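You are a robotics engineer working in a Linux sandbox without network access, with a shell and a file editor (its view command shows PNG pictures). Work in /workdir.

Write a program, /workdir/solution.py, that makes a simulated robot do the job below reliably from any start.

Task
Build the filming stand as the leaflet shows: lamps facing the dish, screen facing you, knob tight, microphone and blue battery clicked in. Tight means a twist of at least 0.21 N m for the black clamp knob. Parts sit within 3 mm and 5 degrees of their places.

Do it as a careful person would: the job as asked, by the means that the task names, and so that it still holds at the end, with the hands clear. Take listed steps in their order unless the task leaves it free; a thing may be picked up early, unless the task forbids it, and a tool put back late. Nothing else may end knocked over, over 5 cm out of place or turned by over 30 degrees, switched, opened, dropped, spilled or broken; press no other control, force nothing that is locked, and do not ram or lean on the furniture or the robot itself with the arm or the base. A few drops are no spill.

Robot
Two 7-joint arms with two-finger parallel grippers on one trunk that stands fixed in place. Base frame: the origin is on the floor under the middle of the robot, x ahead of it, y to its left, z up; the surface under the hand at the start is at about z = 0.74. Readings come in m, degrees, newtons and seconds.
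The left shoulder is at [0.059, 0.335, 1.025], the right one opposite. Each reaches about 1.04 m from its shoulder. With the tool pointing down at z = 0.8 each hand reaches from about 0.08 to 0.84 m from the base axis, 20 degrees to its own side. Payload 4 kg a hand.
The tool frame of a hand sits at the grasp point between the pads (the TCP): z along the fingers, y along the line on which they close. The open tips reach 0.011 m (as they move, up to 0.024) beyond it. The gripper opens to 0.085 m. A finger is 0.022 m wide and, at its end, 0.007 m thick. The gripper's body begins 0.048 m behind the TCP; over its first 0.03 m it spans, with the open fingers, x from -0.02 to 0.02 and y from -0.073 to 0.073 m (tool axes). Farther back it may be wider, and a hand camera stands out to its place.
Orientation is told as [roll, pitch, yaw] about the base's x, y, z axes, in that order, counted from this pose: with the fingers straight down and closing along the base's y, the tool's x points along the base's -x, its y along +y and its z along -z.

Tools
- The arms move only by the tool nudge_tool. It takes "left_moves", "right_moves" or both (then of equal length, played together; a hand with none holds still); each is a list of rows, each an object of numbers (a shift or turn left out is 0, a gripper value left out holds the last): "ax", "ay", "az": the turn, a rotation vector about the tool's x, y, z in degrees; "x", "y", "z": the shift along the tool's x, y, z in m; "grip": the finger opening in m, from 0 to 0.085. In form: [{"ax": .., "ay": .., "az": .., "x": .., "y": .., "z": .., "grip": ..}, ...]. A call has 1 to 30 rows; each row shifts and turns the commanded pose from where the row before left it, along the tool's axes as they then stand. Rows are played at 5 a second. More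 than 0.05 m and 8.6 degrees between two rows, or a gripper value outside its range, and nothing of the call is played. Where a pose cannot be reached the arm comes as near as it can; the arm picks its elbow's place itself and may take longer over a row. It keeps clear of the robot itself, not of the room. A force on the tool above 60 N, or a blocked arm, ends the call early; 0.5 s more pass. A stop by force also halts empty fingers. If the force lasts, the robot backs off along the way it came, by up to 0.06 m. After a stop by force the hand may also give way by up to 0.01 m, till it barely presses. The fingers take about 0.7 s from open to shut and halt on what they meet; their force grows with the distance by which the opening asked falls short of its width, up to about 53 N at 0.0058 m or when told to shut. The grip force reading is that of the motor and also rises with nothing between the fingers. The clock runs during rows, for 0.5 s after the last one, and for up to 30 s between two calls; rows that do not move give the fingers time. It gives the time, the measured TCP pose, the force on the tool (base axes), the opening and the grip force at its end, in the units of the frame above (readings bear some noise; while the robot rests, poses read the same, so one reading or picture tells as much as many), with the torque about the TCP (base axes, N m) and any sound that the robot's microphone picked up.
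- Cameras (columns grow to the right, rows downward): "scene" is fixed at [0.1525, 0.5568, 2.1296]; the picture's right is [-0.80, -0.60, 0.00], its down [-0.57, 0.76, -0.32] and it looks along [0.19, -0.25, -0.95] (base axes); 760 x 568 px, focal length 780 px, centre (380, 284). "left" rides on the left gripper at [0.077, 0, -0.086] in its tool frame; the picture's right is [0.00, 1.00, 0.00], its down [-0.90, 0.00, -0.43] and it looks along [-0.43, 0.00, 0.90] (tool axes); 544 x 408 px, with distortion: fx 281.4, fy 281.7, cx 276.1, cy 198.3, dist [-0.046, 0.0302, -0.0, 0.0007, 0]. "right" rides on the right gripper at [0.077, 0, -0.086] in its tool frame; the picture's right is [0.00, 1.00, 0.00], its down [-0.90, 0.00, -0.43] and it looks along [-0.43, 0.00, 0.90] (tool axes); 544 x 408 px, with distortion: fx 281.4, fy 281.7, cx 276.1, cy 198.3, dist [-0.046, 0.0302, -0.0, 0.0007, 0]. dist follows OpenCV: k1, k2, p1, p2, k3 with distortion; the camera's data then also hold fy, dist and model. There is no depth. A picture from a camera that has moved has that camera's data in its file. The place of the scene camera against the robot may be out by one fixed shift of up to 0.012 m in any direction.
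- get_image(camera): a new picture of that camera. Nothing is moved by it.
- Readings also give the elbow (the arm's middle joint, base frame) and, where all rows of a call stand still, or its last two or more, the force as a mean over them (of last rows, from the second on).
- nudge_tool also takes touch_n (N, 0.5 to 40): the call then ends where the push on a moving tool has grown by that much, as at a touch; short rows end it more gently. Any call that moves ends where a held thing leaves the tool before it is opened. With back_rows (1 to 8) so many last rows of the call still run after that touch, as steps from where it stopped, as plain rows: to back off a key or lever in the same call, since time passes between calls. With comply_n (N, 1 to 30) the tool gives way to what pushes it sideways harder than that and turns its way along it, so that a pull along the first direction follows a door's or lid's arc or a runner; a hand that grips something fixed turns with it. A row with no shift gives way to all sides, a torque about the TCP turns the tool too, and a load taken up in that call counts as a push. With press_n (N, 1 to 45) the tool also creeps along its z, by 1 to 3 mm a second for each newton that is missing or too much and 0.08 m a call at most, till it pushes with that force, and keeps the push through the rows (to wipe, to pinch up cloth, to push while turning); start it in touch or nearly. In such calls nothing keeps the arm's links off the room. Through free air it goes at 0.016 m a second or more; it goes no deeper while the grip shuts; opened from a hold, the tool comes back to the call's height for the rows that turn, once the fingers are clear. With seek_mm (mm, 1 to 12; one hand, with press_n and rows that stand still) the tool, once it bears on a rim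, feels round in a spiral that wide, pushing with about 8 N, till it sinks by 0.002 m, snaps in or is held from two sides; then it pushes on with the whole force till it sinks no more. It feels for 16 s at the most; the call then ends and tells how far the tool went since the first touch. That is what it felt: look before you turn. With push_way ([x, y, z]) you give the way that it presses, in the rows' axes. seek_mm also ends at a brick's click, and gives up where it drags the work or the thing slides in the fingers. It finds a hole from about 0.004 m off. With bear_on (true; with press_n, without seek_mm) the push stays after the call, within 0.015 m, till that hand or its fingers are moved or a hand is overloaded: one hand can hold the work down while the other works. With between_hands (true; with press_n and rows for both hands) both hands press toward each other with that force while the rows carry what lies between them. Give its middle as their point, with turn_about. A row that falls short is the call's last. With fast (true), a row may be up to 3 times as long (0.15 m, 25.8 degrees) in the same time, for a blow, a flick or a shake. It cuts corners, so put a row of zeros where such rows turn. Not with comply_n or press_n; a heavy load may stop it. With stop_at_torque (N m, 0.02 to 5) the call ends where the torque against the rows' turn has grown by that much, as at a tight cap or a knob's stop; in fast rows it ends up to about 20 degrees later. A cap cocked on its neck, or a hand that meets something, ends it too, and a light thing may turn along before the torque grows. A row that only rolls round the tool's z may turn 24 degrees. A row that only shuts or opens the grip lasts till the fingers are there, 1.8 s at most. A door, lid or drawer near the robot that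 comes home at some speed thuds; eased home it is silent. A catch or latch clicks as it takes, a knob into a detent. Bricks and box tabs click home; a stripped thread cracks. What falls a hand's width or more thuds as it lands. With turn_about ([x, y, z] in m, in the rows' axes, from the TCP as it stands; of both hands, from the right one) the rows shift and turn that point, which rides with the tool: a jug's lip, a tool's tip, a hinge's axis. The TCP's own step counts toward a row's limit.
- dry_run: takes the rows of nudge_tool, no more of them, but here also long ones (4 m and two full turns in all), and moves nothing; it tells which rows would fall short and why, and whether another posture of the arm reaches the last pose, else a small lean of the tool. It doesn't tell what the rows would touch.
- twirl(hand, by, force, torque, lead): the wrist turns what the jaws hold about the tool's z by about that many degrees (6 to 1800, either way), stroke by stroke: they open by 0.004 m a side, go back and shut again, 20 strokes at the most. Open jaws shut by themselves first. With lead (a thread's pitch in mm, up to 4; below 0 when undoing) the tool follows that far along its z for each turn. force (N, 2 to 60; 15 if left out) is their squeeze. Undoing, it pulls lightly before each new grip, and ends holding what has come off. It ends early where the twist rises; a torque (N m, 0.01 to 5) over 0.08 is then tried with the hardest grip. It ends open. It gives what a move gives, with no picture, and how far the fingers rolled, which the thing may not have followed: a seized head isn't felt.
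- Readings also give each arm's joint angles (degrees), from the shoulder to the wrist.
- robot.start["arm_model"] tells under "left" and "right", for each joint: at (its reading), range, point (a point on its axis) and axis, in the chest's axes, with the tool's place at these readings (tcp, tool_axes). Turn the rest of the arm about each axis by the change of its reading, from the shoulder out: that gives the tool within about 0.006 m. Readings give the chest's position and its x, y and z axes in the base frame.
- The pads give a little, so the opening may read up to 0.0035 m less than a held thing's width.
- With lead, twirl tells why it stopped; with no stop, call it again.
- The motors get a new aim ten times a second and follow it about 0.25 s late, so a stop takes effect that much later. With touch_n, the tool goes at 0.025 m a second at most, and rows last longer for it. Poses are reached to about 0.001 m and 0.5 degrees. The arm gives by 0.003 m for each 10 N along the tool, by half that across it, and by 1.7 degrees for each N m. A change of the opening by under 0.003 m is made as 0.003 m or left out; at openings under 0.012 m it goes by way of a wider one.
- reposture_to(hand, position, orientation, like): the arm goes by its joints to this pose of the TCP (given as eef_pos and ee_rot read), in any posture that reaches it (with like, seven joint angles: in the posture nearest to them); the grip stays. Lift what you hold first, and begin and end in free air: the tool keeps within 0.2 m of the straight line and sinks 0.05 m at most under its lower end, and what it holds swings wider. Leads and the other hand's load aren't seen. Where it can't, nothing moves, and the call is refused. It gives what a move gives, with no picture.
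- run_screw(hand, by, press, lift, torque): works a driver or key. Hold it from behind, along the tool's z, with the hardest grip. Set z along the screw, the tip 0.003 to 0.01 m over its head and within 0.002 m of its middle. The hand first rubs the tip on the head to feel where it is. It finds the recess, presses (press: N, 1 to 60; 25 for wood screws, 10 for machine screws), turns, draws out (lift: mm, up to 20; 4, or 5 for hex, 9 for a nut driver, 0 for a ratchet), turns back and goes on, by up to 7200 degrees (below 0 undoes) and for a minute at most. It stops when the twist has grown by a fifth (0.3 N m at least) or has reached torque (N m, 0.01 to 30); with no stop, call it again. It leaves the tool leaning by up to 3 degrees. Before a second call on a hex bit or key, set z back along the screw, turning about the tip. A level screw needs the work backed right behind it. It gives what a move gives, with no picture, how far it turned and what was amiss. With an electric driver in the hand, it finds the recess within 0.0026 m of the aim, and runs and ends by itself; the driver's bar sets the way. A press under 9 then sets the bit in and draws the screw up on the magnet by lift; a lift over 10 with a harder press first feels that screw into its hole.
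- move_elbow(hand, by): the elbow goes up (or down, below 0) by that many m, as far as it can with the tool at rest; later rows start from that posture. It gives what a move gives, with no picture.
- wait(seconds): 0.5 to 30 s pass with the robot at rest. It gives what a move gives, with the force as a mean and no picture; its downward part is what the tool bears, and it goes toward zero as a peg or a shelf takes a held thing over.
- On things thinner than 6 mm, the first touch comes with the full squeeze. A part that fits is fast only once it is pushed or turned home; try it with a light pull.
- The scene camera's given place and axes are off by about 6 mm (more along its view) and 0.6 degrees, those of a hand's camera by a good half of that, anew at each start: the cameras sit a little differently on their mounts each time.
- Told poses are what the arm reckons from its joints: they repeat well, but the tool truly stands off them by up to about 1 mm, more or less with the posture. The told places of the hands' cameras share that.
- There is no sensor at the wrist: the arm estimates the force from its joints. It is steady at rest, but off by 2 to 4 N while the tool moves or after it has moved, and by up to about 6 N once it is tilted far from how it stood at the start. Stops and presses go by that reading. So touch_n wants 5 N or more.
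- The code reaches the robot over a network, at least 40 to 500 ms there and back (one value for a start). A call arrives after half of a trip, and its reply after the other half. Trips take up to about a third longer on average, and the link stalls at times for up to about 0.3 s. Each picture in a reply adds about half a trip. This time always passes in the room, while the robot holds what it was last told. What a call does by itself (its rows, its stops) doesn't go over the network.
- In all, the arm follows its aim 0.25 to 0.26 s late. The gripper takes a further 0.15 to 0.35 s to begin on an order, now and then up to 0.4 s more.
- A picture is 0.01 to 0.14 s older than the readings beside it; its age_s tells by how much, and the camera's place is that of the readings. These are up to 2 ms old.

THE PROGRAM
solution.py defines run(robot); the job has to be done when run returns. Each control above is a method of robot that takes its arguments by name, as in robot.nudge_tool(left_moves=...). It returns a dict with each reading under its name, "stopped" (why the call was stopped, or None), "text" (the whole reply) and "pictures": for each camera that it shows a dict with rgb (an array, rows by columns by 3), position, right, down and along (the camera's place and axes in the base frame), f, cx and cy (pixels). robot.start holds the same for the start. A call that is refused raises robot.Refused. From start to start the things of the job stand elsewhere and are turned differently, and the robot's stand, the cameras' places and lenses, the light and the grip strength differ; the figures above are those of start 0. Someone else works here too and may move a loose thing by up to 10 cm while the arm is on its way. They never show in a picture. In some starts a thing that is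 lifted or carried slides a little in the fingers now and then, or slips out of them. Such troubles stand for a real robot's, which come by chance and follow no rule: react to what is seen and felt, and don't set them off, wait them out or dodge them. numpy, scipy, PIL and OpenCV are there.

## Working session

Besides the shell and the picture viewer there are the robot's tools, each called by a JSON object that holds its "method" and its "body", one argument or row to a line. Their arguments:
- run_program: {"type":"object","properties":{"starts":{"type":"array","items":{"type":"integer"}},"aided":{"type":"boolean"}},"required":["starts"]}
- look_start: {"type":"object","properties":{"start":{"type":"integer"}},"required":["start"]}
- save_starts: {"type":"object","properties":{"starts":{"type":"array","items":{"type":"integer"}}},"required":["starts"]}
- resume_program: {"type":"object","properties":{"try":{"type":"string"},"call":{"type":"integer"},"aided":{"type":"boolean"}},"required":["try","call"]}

Start 0 reads:
clock: 0.0
left_eef_pos: [0.4786, 0.258, 1.0122]
left_ee_rot: [0.0, 0.0, -0.3]
left_wrist_force: [0.0, 0.0, 0.0]
left_wrist_torque: [0.0, 0.0, 0.0]
left_width: 0.0853
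left_grasp_force: 0.1
left_joint angles: [-11.1, 20.3, -28.8, 90.9, 10.1, 71.4, 160.9]
left_elbow: [0.199, 0.364, 1.421]
right_eef_pos: [0.45, -0.0947, 1.0656]
right_ee_rot: [0.0, 0.0, 0.0]
right_wrist_force: [0.0, 0.0, 0.0]
right_wrist_torque: [0.0, 0.0, 0.0]
right_width: 0.0853
right_grasp_force: 0.0
right_joint angles: [15.4, 21.9, -23.7, 77.5, 8.7, 82.4, 141.3]
right_elbow: [0.211, -0.295, 1.4159]
chest position: [0.0001, 0.0, 1.025]
chest axes: [[1.0, 0.0, 0.0], [0.0, 1.0, 0.0], [0.0, 0.0, 1.0]]
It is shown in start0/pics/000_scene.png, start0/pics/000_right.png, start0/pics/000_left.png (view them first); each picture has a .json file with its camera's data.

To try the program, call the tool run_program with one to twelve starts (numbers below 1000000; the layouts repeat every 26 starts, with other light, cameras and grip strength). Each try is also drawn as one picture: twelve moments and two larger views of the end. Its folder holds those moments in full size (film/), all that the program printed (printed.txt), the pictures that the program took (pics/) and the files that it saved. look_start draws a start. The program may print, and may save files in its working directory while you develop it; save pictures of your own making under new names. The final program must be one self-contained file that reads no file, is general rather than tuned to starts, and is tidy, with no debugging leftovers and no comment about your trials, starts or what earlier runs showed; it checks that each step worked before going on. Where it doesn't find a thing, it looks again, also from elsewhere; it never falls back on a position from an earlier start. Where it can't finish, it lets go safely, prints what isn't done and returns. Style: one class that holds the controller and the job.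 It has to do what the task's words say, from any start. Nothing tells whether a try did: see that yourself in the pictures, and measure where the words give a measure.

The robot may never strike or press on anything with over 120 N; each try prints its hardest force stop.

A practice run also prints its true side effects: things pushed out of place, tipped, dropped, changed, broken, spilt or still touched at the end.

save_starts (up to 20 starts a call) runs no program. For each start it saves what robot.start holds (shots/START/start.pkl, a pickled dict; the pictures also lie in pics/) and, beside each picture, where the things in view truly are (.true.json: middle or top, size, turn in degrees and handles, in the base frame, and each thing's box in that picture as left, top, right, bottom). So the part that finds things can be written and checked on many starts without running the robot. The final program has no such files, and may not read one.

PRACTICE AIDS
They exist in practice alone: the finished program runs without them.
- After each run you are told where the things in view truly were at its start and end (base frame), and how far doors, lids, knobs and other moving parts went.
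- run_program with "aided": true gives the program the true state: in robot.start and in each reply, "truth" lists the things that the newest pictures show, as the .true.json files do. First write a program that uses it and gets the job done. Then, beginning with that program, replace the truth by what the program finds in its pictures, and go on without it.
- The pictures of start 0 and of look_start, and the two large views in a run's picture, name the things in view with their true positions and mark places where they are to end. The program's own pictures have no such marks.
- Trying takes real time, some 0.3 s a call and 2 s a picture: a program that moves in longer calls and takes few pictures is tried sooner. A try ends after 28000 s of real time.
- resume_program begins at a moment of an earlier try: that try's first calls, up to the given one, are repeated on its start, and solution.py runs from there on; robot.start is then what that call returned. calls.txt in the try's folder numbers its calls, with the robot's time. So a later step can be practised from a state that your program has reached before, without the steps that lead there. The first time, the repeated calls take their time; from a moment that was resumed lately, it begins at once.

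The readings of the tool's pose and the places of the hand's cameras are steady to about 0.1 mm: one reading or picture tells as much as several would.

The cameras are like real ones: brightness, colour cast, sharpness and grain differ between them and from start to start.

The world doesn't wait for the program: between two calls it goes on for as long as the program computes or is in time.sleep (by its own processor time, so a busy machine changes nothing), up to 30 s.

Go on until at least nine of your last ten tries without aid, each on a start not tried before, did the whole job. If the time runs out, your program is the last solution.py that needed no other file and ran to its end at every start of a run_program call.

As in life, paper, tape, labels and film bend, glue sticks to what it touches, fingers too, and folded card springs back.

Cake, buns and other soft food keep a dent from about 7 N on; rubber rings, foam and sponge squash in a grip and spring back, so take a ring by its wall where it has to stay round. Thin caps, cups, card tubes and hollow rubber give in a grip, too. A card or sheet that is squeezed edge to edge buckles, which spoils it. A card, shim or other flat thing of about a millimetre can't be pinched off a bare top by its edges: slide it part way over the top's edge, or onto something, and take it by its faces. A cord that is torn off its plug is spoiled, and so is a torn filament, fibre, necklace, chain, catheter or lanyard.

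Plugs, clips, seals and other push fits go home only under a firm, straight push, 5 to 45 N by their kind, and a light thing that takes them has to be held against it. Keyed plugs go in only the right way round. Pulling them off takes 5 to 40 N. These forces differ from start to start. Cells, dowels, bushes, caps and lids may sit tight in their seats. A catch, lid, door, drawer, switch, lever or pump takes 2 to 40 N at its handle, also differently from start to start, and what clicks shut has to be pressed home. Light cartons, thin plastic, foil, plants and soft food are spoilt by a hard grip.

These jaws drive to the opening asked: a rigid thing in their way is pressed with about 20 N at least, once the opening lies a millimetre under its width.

```bash
cd /workdir; ls -laR . | head -50; nproc; free -g; python3 -c "import numpy, scipy, cv2, PIL; print(numpy.__version__, scipy.__version__, cv2.__version__, PIL.__version__)"; python3 --version
```

```text
.:
total 16
drwxr-xr-x  4 agent agent 4096 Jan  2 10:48 .
drwxr-xr-x 22 root  root  4096 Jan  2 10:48 ..
drwxr-xr-x  2 agent agent 4096 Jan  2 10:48 pics
drwxr-xr-x  3 agent agent 4096 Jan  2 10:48 start0

./pics:
total 8
drwxr-xr-x 2 agent agent 4096 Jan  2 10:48 .
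drwxr-xr-x 4 agent agent 4096 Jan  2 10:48 ..

./start0:
total 12
drwxr-xr-x 3 agent agent 4096 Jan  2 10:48 .
drwxr-xr-x 4 agent agent 4096 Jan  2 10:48 ..
drwxr-xr-x 2 agent agent 4096 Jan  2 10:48 pics

./start0/pics:
total 1392
drwxr-xr-x 2 agent agent   4096 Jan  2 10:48 .
drwxr-xr-x 3 agent agent   4096 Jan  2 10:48 ..
-rw-r--r-- 1 agent agent    271 Jan  1  1970 000_left.json
-rw-r--r-- 1 agent agent 335016 Jan  1  1970 000_left.png
-rw-r--r-- 1 agent agent    272 Jan  1  1970 000_right.json
-rw-r--r-- 1 agent agent 325397 Jan  1  1970 000_right.png
-rw-r--r-- 1 agent agent    197 Jan  1  1970 000_scene.json
-rw-r--r-- 1 agent agent 739800 Jan  1  1970 000_scene.png
2
               total        used        free      shared  buff/cache   available
Mem:               3           0           3           0           0           3
Swap:              0           0           0
2.3.5 1.16.1 4.12.0 12.3.0
Python 3.13.15
```

View /workdir/start0/pics/000_scene.png

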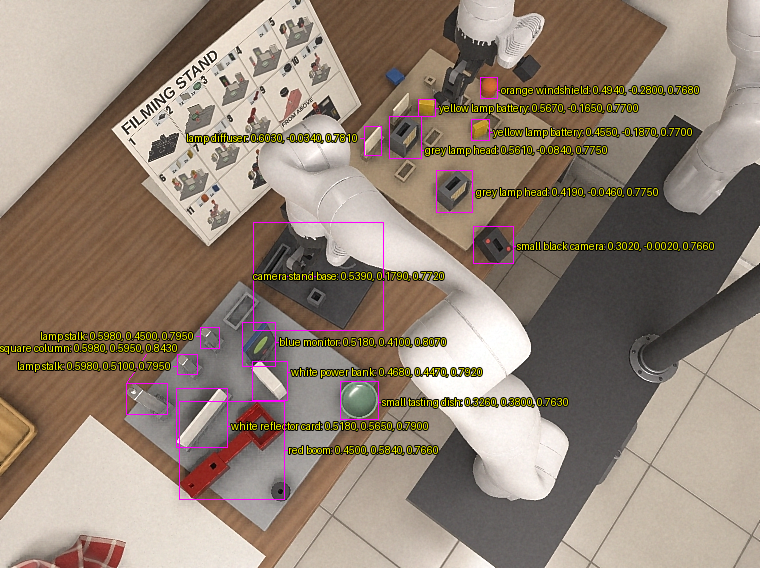

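View /workdir/start0/pics/000_right.png

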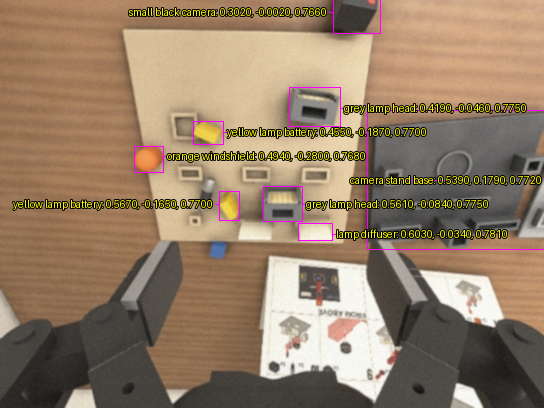

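View /workdir/start0/pics/000_left.png

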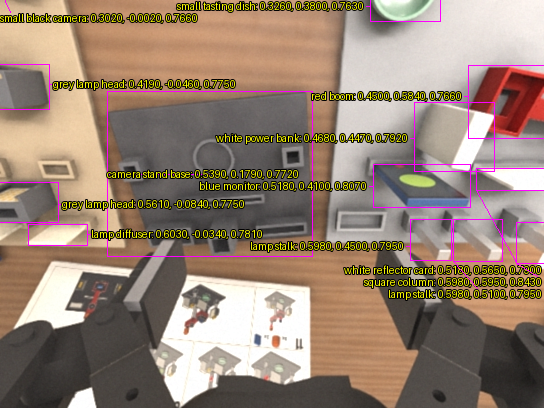

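{"method": "save_starts", "body": {
  "starts": [0,1,2,3,4,5,6,7,8,9,10,11,12]
}}

```text
shots/0: start.pkl, pics/000_scene.true.json, pics/000_right.true.json, pics/000_left.true.json
shots/1: start.pkl, pics/000_scene.true.json, pics/000_right.true.json, pics/000_left.true.json
shots/2: start.pkl, pics/000_scene.true.json, pics/000_right.true.json, pics/000_left.true.json
shots/3: start.pkl, pics/000_scene.true.json, pics/000_right.true.json, pics/000_left.true.json
shots/4: start.pkl, pics/000_scene.true.json, pics/000_right.true.json, pics/000_left.true.json
shots/5: start.pkl, pics/000_scene.true.json, pics/000_right.true.json, pics/000_left.true.json
shots/6: start.pkl, pics/000_scene.true.json, pics/000_right.true.json, pics/000_left.true.json
shots/7: start.pkl, pics/000_scene.true.json, pics/000_right.true.json, pics/000_left.true.json
shots/8: start.pkl, pics/000_scene.true.json, pics/000_right.true.json, pics/000_left.true.json
shots/9: start.pkl, pics/000_scene.true.json, pics/000_right.true.json, pics/000_left.true.json
shots/10: start.pkl, pics/000_scene.true.json, pics/000_right.true.json, pics/000_left.true.json
shots/11: start.pkl, pics/000_scene.true.json, pics/000_right.true.json, pics/000_left.true.json
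shots/12: start.pkl, pics/000_scene.true.json, pics/000_right.true.json, pics/000_left.true.json
```

```bash
cd /workdir; cat start0/pics/*.json; ls -R . | head -80
```

```text
{"position": [0.4011, 0.257, 1.0976], "right": [0.0041, 1.0, -0.0008], "down": [0.9025, -0.0034, 0.4307], "along": [0.4307, -0.0025, -0.9025], "f": 281.4, "cx": 276.1, "cy": 198.3, "fy": 281.7, "dist": [-0.046, 0.0302, -0.0, 0.0007, 0], "model": "radial", "age_s": 0.041}{"position": [0.3738, -0.0937, 1.1514], "right": [-0.0005, 1.0, -0.0001], "down": [0.9031, 0.0005, 0.4294], "along": [0.4294, 0.0001, -0.9031], "f": 281.4, "cx": 276.1, "cy": 198.3, "fy": 281.7, "dist": [-0.046, 0.0302, -0.0, 0.0007, 0], "model": "radial", "age_s": 0.056}{"position": [0.1525, 0.5568, 2.1296], "right": [-0.8014, -0.5981, 0.0], "down": [-0.5673, 0.7601, -0.317], "along": [0.1896, -0.2541, -0.9484], "f": 780.3, "cx": 380.0, "cy": 284.0, "age_s": 0.04}.:
pics
shots
start0

./pics:

./shots:
0
1
10
11
12
2
3
4
5
6
7
8
9

./shots/0:
pics
start.pkl

./shots/0/pics:
000_left.json
000_left.png
000_left.true.json
000_right.json
000_right.png
000_right.true.json
000_scene.json
000_scene.png
000_scene.true.json

./shots/1:
pics
start.pkl

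./shots/1/pics:
000_left.json
000_left.png
000_left.true.json
000_right.json
000_right.png
000_right.true.json
000_scene.json
000_scene.png
000_scene.true.json

./shots/10:
pics
start.pkl

./shots/10/pics:
000_left.json
000_left.png
000_left.true.json
000_right.json
000_right.png
000_right.true.json
000_scene.json
000_scene.png
000_scene.true.json

./shots/11:
pics
start.pkl

./shots/11/pics:
000_left.json
000_left.png
000_left.true.json
000_right.json
000_right.png
000_right.true.json
000_scene.json
000_scene.png
```

```bash
cd /workdir; cat shots/0/pics/*.true.json; python3 -c "
import pickle
d=pickle.load(open('shots/0/start.pkl','rb'))
for k,v in d.items():
    if k=='pictures':
        for c,p in v.items(): print(c,{a:(b if a!='rgb' else b.shape) for a,b in p.items()})
    else: print(k,v)
"
```

```text
{"time_s": 0.0, "things": [{"name": "camera stand base", "centre": [0.539, 0.179, 0.772], "size": [0.244, 0.2, 0.065], "yaw": -85.0, "tilt": 0, "foot_top_z": [0.74, 0.805], "box": [107, 91, 312, 256]}, {"name": "small tasting dish", "centre": [0.326, 0.38, 0.763], "size": [0.066, 0.066, 0.026], "yaw": 42.0, "tilt": 0, "foot_top_z": [0.75, 0.776], "box": [370, -14, 440, 21]}, {"name": "white reflector card", "centre": [0.518, 0.565, 0.79], "size": [0.11, 0.004, 0.08], "yaw": -90.0, "tilt": 0, "foot_top_z": [0.75, 0.83], "box": [476, 168, 559, 190]}, {"name": "blue monitor", "centre": [0.518, 0.41, 0.807], "size": [0.06, 0.009, 0.115], "yaw": -90.0, "tilt": 0, "foot_top_z": [0.75, 0.865], "box": [373, 164, 470, 207]}, {"name": "white power bank", "centre": [0.468, 0.447, 0.792], "size": [0.056, 0.02, 0.085], "yaw": -9.0, "tilt": 0, "foot_top_z": [0.75, 0.835], "box": [414, 102, 494, 171]}, {"name": "square column", "centre": [0.598, 0.595, 0.843], "size": [0.02, 0.02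, 0.186], "yaw": -90.0, "tilt": 0, "foot_top_z": [0.75, 0.936], "box": [516, 222, 559, 263]}, {"name": "red boom", "centre": [0.45, 0.584, 0.766], "size": [0.066, 0.185, 0.032], "yaw": -11.0, "tilt": 0, "foot_top_z": [0.75, 0.782], "box": [468, 65, 560, 138]}, {"name": "small black camera", "centre": [0.302, -0.002, 0.766], "size": [0.056, 0.04, 0.047], "yaw": -9.0, "tilt": 33, "foot_top_z": [0.731, 0.801], "box": [-10, -18, 30, -10]}, {"name": "orange windshield", "centre": [0.494, -0.28, 0.768], "size": [0.032, 0.032, 0.036], "yaw": -95.0, "tilt": 0, "foot_top_z": [0.75, 0.786]}, {"name": "lamp stalk", "centre": [0.598, 0.51, 0.795], "size": [0.014, 0.014, 0.09], "yaw": -90.0, "tilt": 0, "foot_top_z": [0.75, 0.84], "box": [453, 219, 502, 261]}, {"name": "grey lamp head", "centre": [0.561, -0.084, 0.775], "size": [0.056, 0.036, 0.05], "yaw": -90.0, "tilt": 0, "foot_top_z": [0.75, 0.8], "box": [-5, 182, 58, 222]}, {"name": "yellow lamp battery", "centre": [0.567, -0.165, 0.77], "size": [0.03, 0.012, 0.04], "yaw": -153.0, "tilt": 0, "foot_top_z": [0.75, 0.79]}, {"name": "lamp diffuser", "centre": [0.603, -0.034, 0.781], "size": [0.048, 0.004, 0.062], "yaw": -91.0, "tilt": 0, "foot_top_z": [0.75, 0.812], "box": [28, 224, 87, 245]}, {"name": "lamp stalk", "centre": [0.598, 0.45, 0.795], "size": [0.014, 0.014, 0.09], "yaw": -90.0, "tilt": 0, "foot_top_z": [0.75, 0.84], "box": [410, 219, 451, 260]}, {"name": "grey lamp head", "centre": [0.419, -0.046, 0.775], "size": [0.056, 0.036, 0.05], "yaw": -97.0, "tilt": 0, "foot_top_z": [0.75, 0.8], "box": [-7, 64, 49, 109]}, {"name": "yellow lamp battery", "centre": [0.455, -0.187, 0.77], "size": [0.03, 0.012, 0.04], "yaw": -116.0, "tilt": 0, "foot_top_z": [0.75, 0.79]}]}{"time_s": 0.0, "things": [{"name": "camera stand base", "centre":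 [0.539, 0.179, 0.772], "size": [0.244, 0.2, 0.065], "yaw": -85.0, "tilt": 0, "foot_top_z": [0.74, 0.805], "box": [367, 110, 549, 249]}, {"name": "small tasting dish", "centre": [0.326, 0.38, 0.763], "size": [0.066, 0.066, 0.026], "yaw": 42.0, "tilt": 0, "foot_top_z": [0.75, 0.776]}, {"name": "white reflector card", "centre": [0.518, 0.565, 0.79], "size": [0.11, 0.004, 0.08], "yaw": -90.0, "tilt": 0, "foot_top_z": [0.75, 0.83]}, {"name": "blue monitor", "centre": [0.518, 0.41, 0.807], "size": [0.06, 0.009, 0.115], "yaw": -90.0, "tilt": 0, "foot_top_z": [0.75, 0.865]}, {"name": "white power bank", "centre": [0.468, 0.447, 0.792], "size": [0.056, 0.02, 0.085], "yaw": -9.0, "tilt": 0, "foot_top_z": [0.75, 0.835]}, {"name": "square column", "centre": [0.598, 0.595, 0.843], "size": [0.02, 0.02, 0.186], "yaw": -90.0, "tilt": 0, "foot_top_z": [0.75, 0.936]}, {"name": "red boom", "centre": [0.45, 0.584, 0.766], "size": [0.066, 0.185, 0.032], "yaw": -11.0, "tilt": 0, "foot_top_z": [0.75, 0.782]}, {"name": "small black camera", "centre": [0.302, -0.002, 0.766], "size": [0.056, 0.04, 0.047], "yaw": -9.0, "tilt": 33, "foot_top_z": [0.731, 0.801], "box": [333, -14, 380, 33]}, {"name": "orange windshield", "centre": [0.494, -0.28, 0.768], "size": [0.032, 0.032, 0.036], "yaw": -95.0, "tilt": 0, "foot_top_z": [0.75, 0.786], "box": [134, 146, 163, 172]}, {"name": "lamp stalk", "centre": [0.598, 0.51, 0.795], "size": [0.014, 0.014, 0.09], "yaw": -90.0, "tilt": 0, "foot_top_z": [0.75, 0.84]}, {"name": "grey lamp head", "centre": [0.561, -0.084, 0.775], "size": [0.056, 0.036, 0.05], "yaw": -90.0, "tilt": 0, "foot_top_z": [0.75, 0.8], "box": [263, 186, 302, 221]}, {"name": "yellow lamp battery", "centre": [0.567, -0.165, 0.77], "size": [0.03, 0.012, 0.04], "yaw": -153.0, "tilt": 0, "foot_top_z":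 [0.75, 0.79], "box": [219, 191, 239, 220]}, {"name": "lamp diffuser", "centre": [0.603, -0.034, 0.781], "size": [0.048, 0.004, 0.062], "yaw": -91.0, "tilt": 0, "foot_top_z": [0.75, 0.812], "box": [298, 223, 332, 240]}, {"name": "lamp stalk", "centre": [0.598, 0.45, 0.795], "size": [0.014, 0.014, 0.09], "yaw": -90.0, "tilt": 0, "foot_top_z": [0.75, 0.84]}, {"name": "grey lamp head", "centre": [0.419, -0.046, 0.775], "size": [0.056, 0.036, 0.05], "yaw": -97.0, "tilt": 0, "foot_top_z": [0.75, 0.8], "box": [289, 87, 340, 126]}, {"name": "yellow lamp battery", "centre": [0.455, -0.187, 0.77], "size": [0.03, 0.012, 0.04], "yaw": -116.0, "tilt": 0, "foot_top_z": [0.75, 0.79], "box": [193, 121, 223, 144]}]}{"time_s": 0.0, "things": [{"name": "camera stand base", "centre": [0.539, 0.179, 0.772], "size": [0.244, 0.2, 0.065], "yaw": -85.0, "tilt": 0, "foot_top_z": [0.74, 0.805], "box": [253, 222, 383, 330]}, {"name": "small tasting dish", "centre": [0.326, 0.38, 0.763], "size": [0.066, 0.066, 0.026], "yaw": 42.0, "tilt": 0, "foot_top_z": [0.75, 0.776], "box": [340, 381, 378, 419]}, {"name": "white reflector card", "centre": [0.518, 0.565, 0.79], "size": [0.11, 0.004, 0.08], "yaw": -90.0, "tilt": 0, "foot_top_z": [0.75, 0.83], "box": [176, 388, 227, 447]}, {"name": "blue monitor", "centre": [0.518, 0.41, 0.807], "size": [0.06, 0.009, 0.115], "yaw": -90.0, "tilt": 0, "foot_top_z": [0.75, 0.865], "box": [242, 322, 275, 366]}, {"name": "white power bank", "centre": [0.468, 0.447, 0.792], "size": [0.056, 0.02, 0.085], "yaw": -9.0, "tilt": 0, "foot_top_z": [0.75, 0.835], "box": [252, 361, 287, 400]}, {"name": "square column", "centre": [0.598, 0.595, 0.843], "size": [0.02, 0.02, 0.186], "yaw": -90.0, "tilt": 0, "foot_top_z": [0.75, 0.936], "box": [126, 383, 167, 414]}, {"name": "red boom",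 "centre": [0.45, 0.584, 0.766], "size": [0.066, 0.185, 0.032], "yaw": -11.0, "tilt": 0, "foot_top_z": [0.75, 0.782], "box": [179, 401, 284, 499]}, {"name": "small black camera", "centre": [0.302, -0.002, 0.766], "size": [0.056, 0.04, 0.047], "yaw": -9.0, "tilt": 33, "foot_top_z": [0.731, 0.801], "box": [473, 226, 513, 263]}, {"name": "orange windshield", "centre": [0.494, -0.28, 0.768], "size": [0.032, 0.032, 0.036], "yaw": -95.0, "tilt": 0, "foot_top_z": [0.75, 0.786], "box": [480, 77, 497, 98]}, {"name": "lamp stalk", "centre": [0.598, 0.51, 0.795], "size": [0.014, 0.014, 0.09], "yaw": -90.0, "tilt": 0, "foot_top_z": [0.75, 0.84], "box": [177, 354, 197, 374]}, {"name": "grey lamp head", "centre": [0.561, -0.084, 0.775], "size": [0.056, 0.036, 0.05], "yaw": -90.0, "tilt": 0, "foot_top_z": [0.75, 0.8], "box": [389, 116, 421, 158]}, {"name": "yellow lamp battery", "centre": [0.567, -0.165, 0.77], "size": [0.03, 0.012, 0.04], "yaw": -153.0, "tilt": 0, "foot_top_z": [0.75, 0.79], "box": [418, 99, 435, 116]}, {"name": "lamp diffuser", "centre": [0.603, -0.034, 0.781], "size": [0.048, 0.004, 0.062], "yaw": -91.0, "tilt": 0, "foot_top_z": [0.75, 0.812], "box": [364, 126, 381, 155]}, {"name": "lamp stalk", "centre": [0.598, 0.45, 0.795], "size": [0.014, 0.014, 0.09], "yaw": -90.0, "tilt": 0, "foot_top_z": [0.75, 0.84], "box": [200, 327, 219, 348]}, {"name": "grey lamp head", "centre": [0.419, -0.046, 0.775], "size": [0.056, 0.036, 0.05], "yaw": -97.0, "tilt": 0, "foot_top_z": [0.75, 0.8], "box": [436, 170, 472, 212]}, {"name": "yellow lamp battery", "centre": [0.455, -0.187, 0.77], "size": [0.03, 0.012, 0.04], "yaw": -116.0, "tilt": 0, "foot_top_z": [0.75, 0.79], "box": [471, 119, 489, 140]}]}stopped None
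text clock: 0.0
left_eef_pos: [0.4786, 0.258, 1.0122]
left_ee_rot: [0.0, 0.0, -0.3]
left_wrist_force: [0.0, 0.0, 0.0]
left_wrist_torque: [0.0, 0.0, 0.0]
left_width: 0.0853
left_grasp_force: 0.1
left_joint angles: [-11.1, 20.3, -28.8, 90.9, 10.1, 71.4, 160.9]
left_elbow: [0.199, 0.364, 1.421]
right_eef_pos: [0.45, -0.0947, 1.0656]
right_ee_rot: [0.0, 0.0, 0.0]
right_wrist_force: [0.0, 0.0, 0.0]
right_wrist_torque: [0.0, 0.0, 0.0]
right_width: 0.0853
right_grasp_force: 0.0
right_joint angles: [15.4, 21.9, -23.7, 77.5, 8.7, 82.4, 141.3]
right_elbow: [0.211, -0.295, 1.4159]
chest position: [0.0001, 0.0, 1.025]
chest axes: [[1.0, 0.0, 0.0], [0.0, 1.0, 0.0], [0.0, 0.0, 1.0]]
clock 0.0
left_eef_pos [0.4786, 0.258, 1.0122]
left_ee_rot [0.0, 0.0, -0.3]
left_wrist_force [0.0, 0.0, 0.0]
left_wrist_torque [0.0, 0.0, 0.0]
left_width 0.0853
left_grasp_force 0.1
left_joint angles [-11.1, 20.3, -28.8, 90.9, 10.1, 71.4, 160.9]
left_elbow [0.199, 0.364, 1.421]
right_eef_pos [0.45, -0.0947, 1.0656]
right_ee_rot [0.0, 0.0, 0.0]
right_wrist_force [0.0, 0.0, 0.0]
right_wrist_torque [0.0, 0.0, 0.0]
right_width 0.0853
right_grasp_force 0.0
right_joint angles [15.4, 21.9, -23.7, 77.5, 8.7, 82.4, 141.3]
right_elbow [0.211, -0.295, 1.4159]
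chest position [0.0001, 0.0, 1.025]
chest axes [[1.0, 0.0, 0.0], [0.0, 1.0, 0.0], [0.0, 0.0, 1.0]]
scene {'position': array([0.1525, 0.5568, 2.1296]), 'right': array([-0.8014, -0.5981,  0.    ]), 'down': array([-0.5673,  0.7601, -0.317 ]), 'along': array([ 0.1896, -0.2541, -0.9484]), 'f': 780.3, 'cx': 380.0, 'cy': 284.0, 'age_s': 0.04, 'rgb': (568, 760, 3)}
right {'position': array([ 0.3738, -0.0937,  1.1514]), 'right': array([-5.e-04,  1.e+00, -1.e-04]), 'down': array([9.031e-01, 5.000e-04, 4.294e-01]), 'along': array([ 4.294e-01,  1.000e-04, -9.031e-01]), 'f': 281.4, 'cx': 276.1, 'cy': 198.3, 'fy': 281.7, 'dist': array([-0.046 ,  0.0302, -0.    ,  0.0007,  0.    ]), 'model': 'radial', 'age_s': 0.056, 'rgb': (408, 544, 3)}
left {'position': array([0.4011, 0.257 , 1.0976]), 'right': array([ 4.1e-03,  1.0e+00, -8.0e-04]), 'down': array([ 0.9025, -0.0034,  0.4307]), 'along': array([ 0.4307, -0.0025, -0.9025]), 'f': 281.4, 'cx': 276.1, 'cy': 198.3, 'fy': 281.7, 'dist': array([-0.046 ,  0.0302, -0.    ,  0.0007,  0.    ]), 'model': 'radial', 'age_s': 0.041, 'rgb': (408, 544, 3)}
arm_model {'left': {'at': [-11.15, 20.29, -28.82, 90.87, 10.13, 71.4, 160.88], 'range': [[-175.0, 175.0], [-126.0, 126.0], [-175.0, 175.0], [2.0, 145.0], [-175.0, 175.0], [-117.0, 117.0], [-175.0, 175.0]], 'point': [[0.06, 0.33, -0.1284], [0.059, 0.3353, 0.0], [0.1293, 0.3556, 0.1973], [0.1991, 0.3637, 0.3957], [0.3838, 0.292, 0.3305], [0.4784, 0.2584, 0.2968], [0.4785, 0.2581, 0.1294]], 'axis': [[0.0, 0.0, -1.0], [-0.1933, 0.9811, 0.0], [0.3402, 0.067, 0.938], [0.2743, 0.947, -0.1672], [0.8942, -0.3151, -0.3179], [0.3322, 0.9432, -0.0004], [0.0008, -0.0008, -1.0]], 'slides': [False, False, False, False, False, False, False], 'tcp': [0.4786, 0.258, -0.0127], 'tool_axes': [[-1.0, 0.0049, -0.0008], [0.0049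, 1.0, -0.0008], [0.0008, -0.0008, -1.0]]}, 'right': {'at': [15.38, 21.94, -23.68, 77.48, 8.72, 82.37, 141.28], 'range': [[-175.0, 175.0], [-126.0, 126.0], [-175.0, 175.0], [2.0, 145.0], [-175.0, 175.0], [-117.0, 117.0], [-175.0, 175.0]], 'point': [[0.06, -0.33, -0.1284], [0.0614, -0.3352, 0.0], [0.1389, -0.3205, 0.1951], [0.2109, -0.2946, 0.3912], [0.3683, -0.1605, 0.3645], [0.4501, -0.0947, 0.3504], [0.45, -0.0947, 0.1829]], 'axis': [[0.0, 0.0, 1.0], [-0.2653, 0.9642, 0.0], [-0.3603, -0.0991, -0.9276], [-0.6021, 0.7842, 0.1501], [-0.7737, -0.6195, 0.133], [-0.6251, 0.7806, -0.0001], [0.0002, 0.0003, 1.0]], 'slides': [False, False, False, False, False, False, False], 'tcp': [0.45, -0.0947, 0.0409], 'tool_axes': [[-1.0, 0.0005, 0.0002], [0.0005, 1.0, -0.0003], [-0.0002, -0.0003, -1.0]]}}
```

View /workdir/shots/0/pics/000_scene.png

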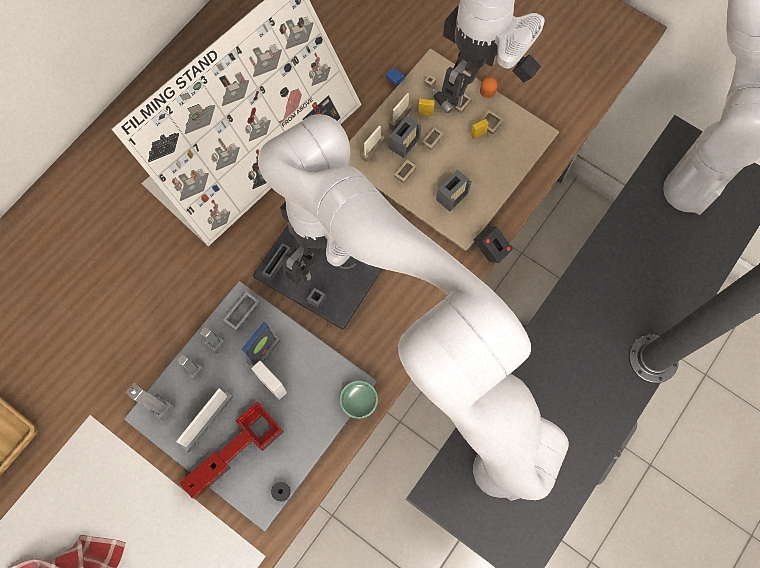

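```bash
cd /workdir; mkdir -p tmp; python3 -c "
from PIL import Image
for k,ids in enumerate([[1,2,3,4],[5,6,7,8],[9,10,11,12]]):
    im=Image.new('RGB',(1520,1136))
    for i,s in enumerate(ids):
        im.paste(Image.open(f'shots/{s}/pics/000_scene.png'),((i%2)*760,(i//2)*568))
    im.save(f'tmp/m{k}.png')
"
python3 -c "
import json
for s in range(13):
    seen={}
    for c in ['scene','left','right']:
        for t in json.load(open(f'shots/{s}/pics/000_{c}.true.json'))['things']:
            seen[(t['name'],tuple(t['centre']))]=t
    print('--',s)
    for k in sorted(seen):
        t=seen[k]; print('  ',t['name'],t['centre'],t['size'],t['yaw'],t['tilt'],t['foot_top_z'], {a:b for a,b in t.items() if a not in ('name','centre','size','yaw','tilt','foot_top_z','box')} or '')
" | head -120
```

```text
-- 0
   blue monitor [0.518, 0.41, 0.807] [0.06, 0.009, 0.115] -90.0 0 [0.75, 0.865] 
   camera stand base [0.539, 0.179, 0.772] [0.244, 0.2, 0.065] -85.0 0 [0.74, 0.805] 
   grey lamp head [0.419, -0.046, 0.775] [0.056, 0.036, 0.05] -97.0 0 [0.75, 0.8] 
   grey lamp head [0.561, -0.084, 0.775] [0.056, 0.036, 0.05] -90.0 0 [0.75, 0.8] 
   lamp diffuser [0.603, -0.034, 0.781] [0.048, 0.004, 0.062] -91.0 0 [0.75, 0.812] 
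   lamp stalk [0.598, 0.45, 0.795] [0.014, 0.014, 0.09] -90.0 0 [0.75, 0.84] 
   lamp stalk [0.598, 0.51, 0.795] [0.014, 0.014, 0.09] -90.0 0 [0.75, 0.84] 
   orange windshield [0.494, -0.28, 0.768] [0.032, 0.032, 0.036] -95.0 0 [0.75, 0.786] 
   red boom [0.45, 0.584, 0.766] [0.066, 0.185, 0.032] -11.0 0 [0.75, 0.782] 
   small black camera [0.302, -0.002, 0.766] [0.056, 0.04, 0.047] -9.0 33 [0.731, 0.801] 
   small tasting dish [0.326, 0.38, 0.763] [0.066, 0.066, 0.026] 42.0 0 [0.75, 0.776] 
   square column [0.598, 0.595, 0.843] [0.02, 0.02, 0.186] -90.0 0 [0.75, 0.936] 
   white power bank [0.468, 0.447, 0.792] [0.056, 0.02, 0.085] -9.0 0 [0.75, 0.835] 
   white reflector card [0.518, 0.565, 0.79] [0.11, 0.004, 0.08] -90.0 0 [0.75, 0.83] 
   yellow lamp battery [0.455, -0.187, 0.77] [0.03, 0.012, 0.04] -116.0 0 [0.75, 0.79] 
   yellow lamp battery [0.567, -0.165, 0.77] [0.03, 0.012, 0.04] -153.0 0 [0.75, 0.79] 
-- 1
   blue monitor [0.508, 0.313, 0.807] [0.06, 0.009, 0.115] -94.0 0 [0.75, 0.865] 
   camera stand base [0.433, 0.077, 0.772] [0.244, 0.2, 0.065] 7.0 0 [0.74, 0.805] 
   grey lamp head [0.33, -0.17, 0.775] [0.056, 0.036, 0.05] -5.0 0 [0.75, 0.8] 
   grey lamp head [0.364, -0.23, 0.775] [0.056, 0.036, 0.05] 162.0 0 [0.75, 0.8] 
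   lamp diffuser [0.593, -0.13, 0.781] [0.048, 0.004, 0.062] -90.0 0 [0.75, 0.812] 
   lamp stalk [0.591, 0.348, 0.795] [0.014, 0.014, 0.09] -94.0 0 [0.75, 0.84] 
   lamp stalk [0.595, 0.408, 0.795] [0.014, 0.014, 0.09] -94.0 0 [0.75, 0.84] 
   orange windshield [0.504, -0.41, 0.762] [0.032, 0.032, 0.036] 34.0 19 [0.738, 0.786] 
   red boom [0.437, 0.429, 0.766] [0.066, 0.185, 0.032] -175.0 0 [0.75, 0.782] 
   small black camera [0.442, -0.183, 0.773] [0.056, 0.04, 0.047] 171.0 0 [0.75, 0.797] 
   small tasting dish [0.347, 0.257, 0.763] [0.066, 0.066, 0.026] 82.0 0 [0.75, 0.776] 
   square column [0.601, 0.493, 0.843] [0.02, 0.02, 0.186] -94.0 0 [0.75, 0.936] 
   white power bank [0.681, 0.346, 0.75] [0.056, 0.02, 0.085] 89.0 90 [0.74, 0.76] 
   white reflector card [0.519, 0.468, 0.79] [0.11, 0.004, 0.08] -94.0 0 [0.75, 0.83] 
   yellow lamp battery [0.479, -0.048, 0.746] [0.03, 0.012, 0.04] 1.0 90 [0.74, 0.752] 
   yellow lamp battery [0.62, -0.193, 0.77] [0.03, 0.012, 0.04] -105.0 0 [0.75, 0.79] 
-- 2
   blue monitor [0.518, 0.36, 0.807] [0.06, 0.009, 0.115] -90.0 0 [0.75, 0.865] 
   camera stand base [0.534, 0.136, 0.772] [0.244, 0.2, 0.065] -92.0 0 [0.74, 0.805] 
   grey lamp head [0.432, -0.364, 0.771] [0.056, 0.036, 0.05] -34.0 12 [0.74, 0.801] 
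   grey lamp head [0.665, -0.221, 0.771] [0.056, 0.036, 0.05] 160.0 12 [0.74, 0.802] 
   lamp diffuser [0.593, -0.08, 0.781] [0.048, 0.004, 0.062] -90.0 0 [0.75, 0.812] 
   lamp stalk [0.598, 0.4, 0.795] [0.014, 0.014, 0.09] -90.0 0 [0.75, 0.84] 
   lamp stalk [0.598, 0.46, 0.795] [0.014, 0.014, 0.09] -90.0 0 [0.75, 0.84] 
   orange windshield [0.396, -0.091, 0.768] [0.032, 0.032, 0.036] 22.0 0 [0.75, 0.786] 
   red boom [0.393, 0.523, 0.766] [0.066, 0.185, 0.032] -61.0 0 [0.75, 0.782] 
   small black camera [0.331, -0.105, 0.773] [0.056, 0.04, 0.047] -5.0 0 [0.75, 0.797] 
   small tasting dish [0.342, 0.271, 0.76] [0.066, 0.066, 0.026] -114.0 26 [0.729, 0.79] 
   square column [0.598, 0.545, 0.843] [0.02, 0.02, 0.186] -90.0 0 [0.75, 0.936] 
   white power bank [0.659, 0.484, 0.782] [0.056, 0.02, 0.085] 83.0 0 [0.74, 0.825] 
   white reflector card [0.518, 0.515, 0.79] [0.11, 0.004, 0.08] -90.0 0 [0.75, 0.83] 
   yellow lamp battery [0.355, -0.027, 0.77] [0.03, 0.012, 0.04] 117.0 0 [0.75, 0.79] 
   yellow lamp battery [0.627, -0.125, 0.77] [0.03, 0.012, 0.04] 122.0 0 [0.75, 0.79] 
-- 3
   blue monitor [0.668, 0.31, 0.807] [0.06, 0.009, 0.115] -90.0 0 [0.75, 0.865] 
   camera stand base [0.668, 0.08, 0.772] [0.244, 0.2, 0.065] -90.0 0 [0.74, 0.805] 
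   grey lamp head [0.449, -0.292, 0.77] [0.056, 0.036, 0.05] -118.0 12 [0.74, 0.801] 
   grey lamp head [0.552, -0.104, 0.775] [0.056, 0.036, 0.05] -128.0 0 [0.75, 0.8] 
   lamp diffuser [0.734, -0.134, 0.781] [0.048, 0.004, 0.062] -86.0 0 [0.75, 0.812] 
   lamp stalk [0.748, 0.35, 0.795] [0.014, 0.014, 0.09] -90.0 0 [0.75, 0.84] 
   lamp stalk [0.748, 0.41, 0.795] [0.014, 0.014, 0.09] -90.0 0 [0.75, 0.84] 
   orange windshield [0.565, -0.455, 0.759] [0.032, 0.032, 0.036] -169.0 144 [0.731, 0.786] 
   red boom [0.582, 0.437, 0.766] [0.066, 0.185, 0.032] -14.0 0 [0.75, 0.782] 
   small black camera [0.615, -0.449, 0.76] [0.056, 0.04, 0.047] 156.0 90 [0.74, 0.78] 
   small tasting dish [0.487, 0.265, 0.763] [0.066, 0.066, 0.026] -64.0 0 [0.75, 0.776] 
   square column [0.748, 0.495, 0.843] [0.02, 0.02, 0.186] -90.0 0 [0.75, 0.936] 
   white power bank [0.802, 0.561, 0.782] [0.056, 0.02, 0.085] -31.0 0 [0.74, 0.825] 
   white reflector card [0.668, 0.465, 0.79] [0.11, 0.004, 0.08] -90.0 0 [0.75, 0.83] 
   yellow lamp battery [0.487, -0.185, 0.77] [0.03, 0.012, 0.04] -149.0 0 [0.75, 0.79] 
   yellow lamp battery [0.783, -0.408, 0.76] [0.03, 0.012, 0.04] -58.0 0 [0.74, 0.78] 
-- 4
   blue monitor [0.568, 0.21, 0.807] [0.06, 0.009, 0.115] -90.0 0 [0.75, 0.865] 
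   camera stand base [0.472, 0.0, 0.772] [0.244, 0.2, 0.065] 2.0 0 [0.74, 0.805] 
   grey lamp head [0.404, -0.221, 0.775] [0.056, 0.036, 0.05] 32.0 0 [0.75, 0.8] 
   grey lamp head [0.451, -0.518, 0.77] [0.056, 0.036, 0.05] -11.0 20 [0.74, 0.799] 
   lamp diffuser [0.639, -0.245, 0.781] [0.048, 0.004, 0.062] -93.0 0 [0.75, 0.812] 
   lamp stalk [0.648, 0.25, 0.795] [0.014, 0.014, 0.09] -90.0 0 [0.75, 0.84] 
   lamp stalk [0.648, 0.31, 0.795] [0.014, 0.014, 0.09] -90.0 0 [0.75, 0.84] 
   orange windshield [0.434, -0.378, 0.768] [0.032, 0.032, 0.036] 104.0 0 [0.75, 0.786] 
   red boom [0.667, 0.486, 0.756] [0.066, 0.185, 0.032] -88.0 0 [0.74, 0.772] 
   small black camera [0.613, -0.485, 0.773] [0.056, 0.04, 0.047] -93.0 0 [0.75, 0.797] 
   small tasting dish [0.509, 0.181, 0.763] [0.066, 0.066, 0.026] -3.0 0 [0.75, 0.776] 
   square column [0.648, 0.395, 0.843] [0.02, 0.02, 0.186] -90.0 0 [0.75, 0.936] 
   white power bank [0.648, 0.175, 0.792] [0.056, 0.02, 0.085] -90.0 0 [0.75, 0.835] 
   white reflector card [0.568, 0.365, 0.79] [0.11, 0.004, 0.08] -90.0 0 [0.75, 0.83] 
   yellow lamp battery [0.407, -0.292, 0.77] [0.03, 0.012, 0.04] 119.0 0 [0.75, 0.79] 
   yellow lamp battery [0.683, -0.34, 0.77] [0.03, 0.012, 0.04] -163.0 0 [0.75, 0.79] 
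-- 5
   blue monitor [0.568, 0.31, 0.807] [0.06, 0.009, 0.115] -90.0 0 [0.75, 0.865] 
   camera stand base [0.572, 0.072, 0.772] [0.244, 0.2, 0.065] -92.0 0 [0.74, 0.805] 
   grey lamp head [0.396, -0.127, 0.775] [0.056, 0.036, 0.05] -179.0 0 [0.75, 0.8] 
   grey lamp head [0.582, -0.364, 0.775] [0.056, 0.036, 0.05] -118.0 0 [0.75, 0.8] 
   lamp diffuser [0.636, -0.134, 0.781] [0.048, 0.004, 0.062] -89.0 0 [0.75, 0.812] 
   lamp stalk [0.648, 0.35, 0.795] [0.014, 0.014, 0.09] -90.0 0 [0.75, 0.84] 
   lamp stalk [0.648, 0.41, 0.795] [0.014, 0.014, 0.09] -90.0 0 [0.75, 0.84] 
   orange windshield [0.651, -0.288, 0.768] [0.032, 0.032, 0.036] 170.0 0 [0.75, 0.786] 
   red boom [0.466, 0.42, 0.766] [0.066, 0.185, 0.032] -23.0 0 [0.75, 0.782] 
   small black camera [0.352, -0.415, 0.766] [0.056, 0.04, 0.047] -158.0 33 [0.731, 0.801] 
   small tasting dish [0.458, 0.259, 0.763] [0.066, 0.066, 0.026] 65.0 0 [0.75, 0.776] 
   square column [0.648, 0.495, 0.843] [0.02, 0.02, 0.186] -90.0 0 [0.75, 0.936] 
   white power bank [0.648, 0.275, 0.792] [0.056, 0.02, 0.085] -90.0 0 [0.75, 0.835] 
   white reflector card [0.568, 0.465, 0.79] [0.11, 0.004, 0.08] -90.0 0 [0.75, 0.83] 
   yellow lamp battery [0.496, -0.428, 0.755] [0.03, 0.012, 0.04] -95.0 90 [0.74, 0.77] 
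   yellow lamp battery [0.592, -0.237, 0.77] [0.03, 0.012, 0.04] -44.0 0 [0.75, 0.79] 
-- 6
   blue monitor [0.668, 0.26, 0.807] [0.06, 0.009, 0.115] -90.0 0 [0.75, 0.865] 
   camera stand base [0.682, 0.036, 0.772] [0.244, 0.2, 0.065] -90.0 0 [0.74, 0.805] 
   grey lamp head [0.479, -0.174, 0.775] [0.056, 0.036, 0.05] -97.0 0 [0.75, 0.8] 
   grey lamp head [0.616, -0.314, 0.775] [0.056, 0.036, 0.05] -154.0 0 [0.75, 0.8] 
   lamp diffuser [0.739, -0.182, 0.781] [0.048, 0.004, 0.062] -89.0 0 [0.75, 0.812] 
   lamp stalk [0.748, 0.3, 0.795] [0.014, 0.014, 0.09] -90.0 0 [0.75, 0.84] 
   lamp stalk [0.748, 0.36, 0.795] [0.014, 0.014, 0.09] -90.0 0 [0.75, 0.84] 
   orange windshield [0.61, -0.166, 0.768] [0.032, 0.032, 0.036] -60.0 0 [0.75, 0.786] 
   red boom [0.598, 0.424, 0.766] [0.066, 0.185, 0.032] 178.0 0 [0.75, 0.782] 
   small black camera [0.643, -0.438, 0.773] [0.056, 0.04, 0.047] 116.0 0 [0.75, 0.797] 
   small tasting dish [0.587, 0.213, 0.763] [0.066, 0.066, 0.026] -3.0 0 [0.75, 0.776] 
   square column [0.748, 0.445, 0.843] [0.02, 0.02, 0.186] -90.0 0 [0.75, 0.936] 
   white power bank [0.789, 0.294, 0.792] [0.056, 0.02, 0.085] -70.0 0 [0.75, 0.835] 
   white reflector card [0.668, 0.415, 0.79] [0.11, 0.004, 0.08] -90.0 0 [0.75, 0.83] 
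   yellow lamp battery [0.507, -0.346, 0.77] [0.03, 0.012, 0.04] -20.0 0 [0.75, 0.79] 
   yellow lamp battery [0.543, -0.132, 0.77] [0.03, 0.012, 0.04] 74.0 0 [0.75, 0.79] 
-- 7
```

View /workdir/tmp/m0.png

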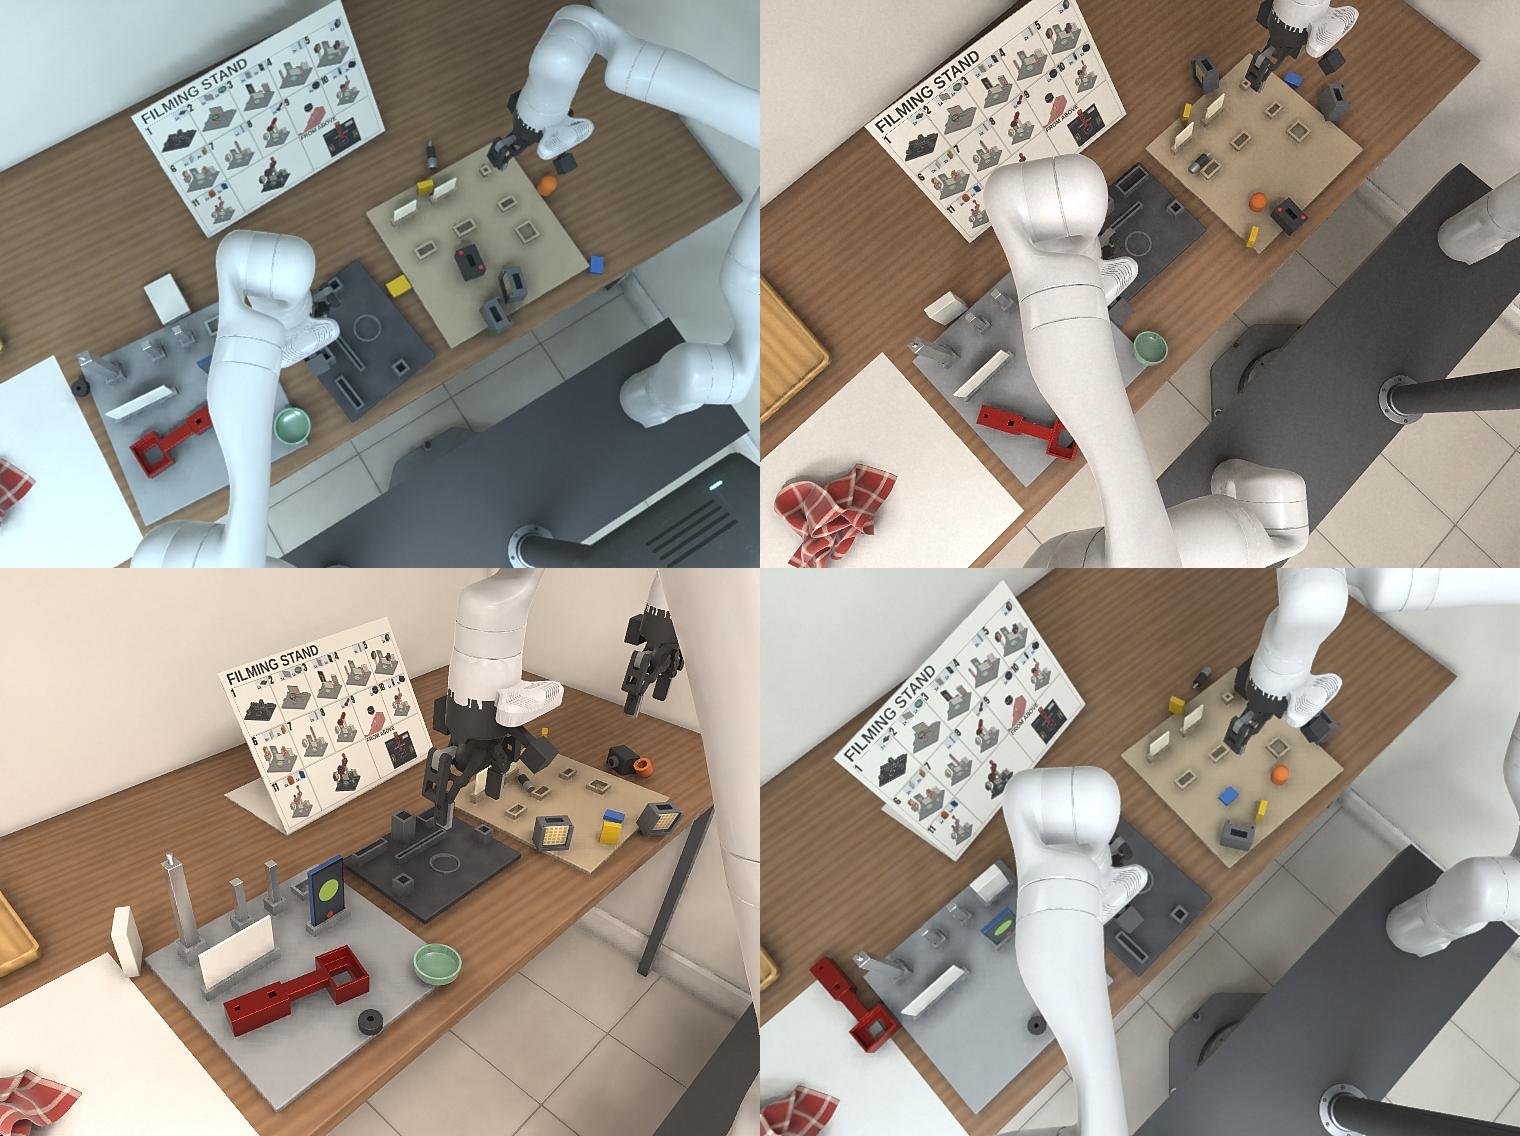

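{"method": "save_starts", "body": {
  "starts": [13,14,15,16,17,18,19,20,21,22,23,24,25,26,27,28,29]
}}

```text
shots/13: start.pkl, pics/000_scene.true.json, pics/000_right.true.json, pics/000_left.true.json
shots/14: start.pkl, pics/000_scene.true.json, pics/000_right.true.json, pics/000_left.true.json
shots/15: start.pkl, pics/000_scene.true.json, pics/000_right.true.json, pics/000_left.true.json
shots/16: start.pkl, pics/000_scene.true.json, pics/000_right.true.json, pics/000_left.true.json
shots/17: start.pkl, pics/000_scene.true.json, pics/000_right.true.json, pics/000_left.true.json
shots/18: start.pkl, pics/000_scene.true.json, pics/000_right.true.json, pics/000_left.true.json
shots/19: start.pkl, pics/000_scene.true.json, pics/000_right.true.json, pics/000_left.true.json
shots/20: start.pkl, pics/000_scene.true.json, pics/000_right.true.json, pics/000_left.true.json
shots/21: start.pkl, pics/000_scene.true.json, pics/000_right.true.json, pics/000_left.true.json
shots/22: start.pkl, pics/000_scene.true.json, pics/000_right.true.json, pics/000_left.true.json
shots/23: start.pkl, pics/000_scene.true.json, pics/000_right.true.json, pics/000_left.true.json
shots/24: start.pkl, pics/000_scene.true.json, pics/000_right.true.json, pics/000_left.true.json
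shots/25: start.pkl, pics/000_scene.true.json, pics/000_right.true.json, pics/000_left.true.json
shots/26: start.pkl, pics/000_scene.true.json, pics/000_right.true.json, pics/000_left.true.json
shots/27: start.pkl, pics/000_scene.true.json, pics/000_right.true.json, pics/000_left.true.json
shots/28: start.pkl, pics/000_scene.true.json, pics/000_right.true.json, pics/000_left.true.json
shots/29: start.pkl, pics/000_scene.true.json, pics/000_right.true.json, pics/000_left.true.json
```

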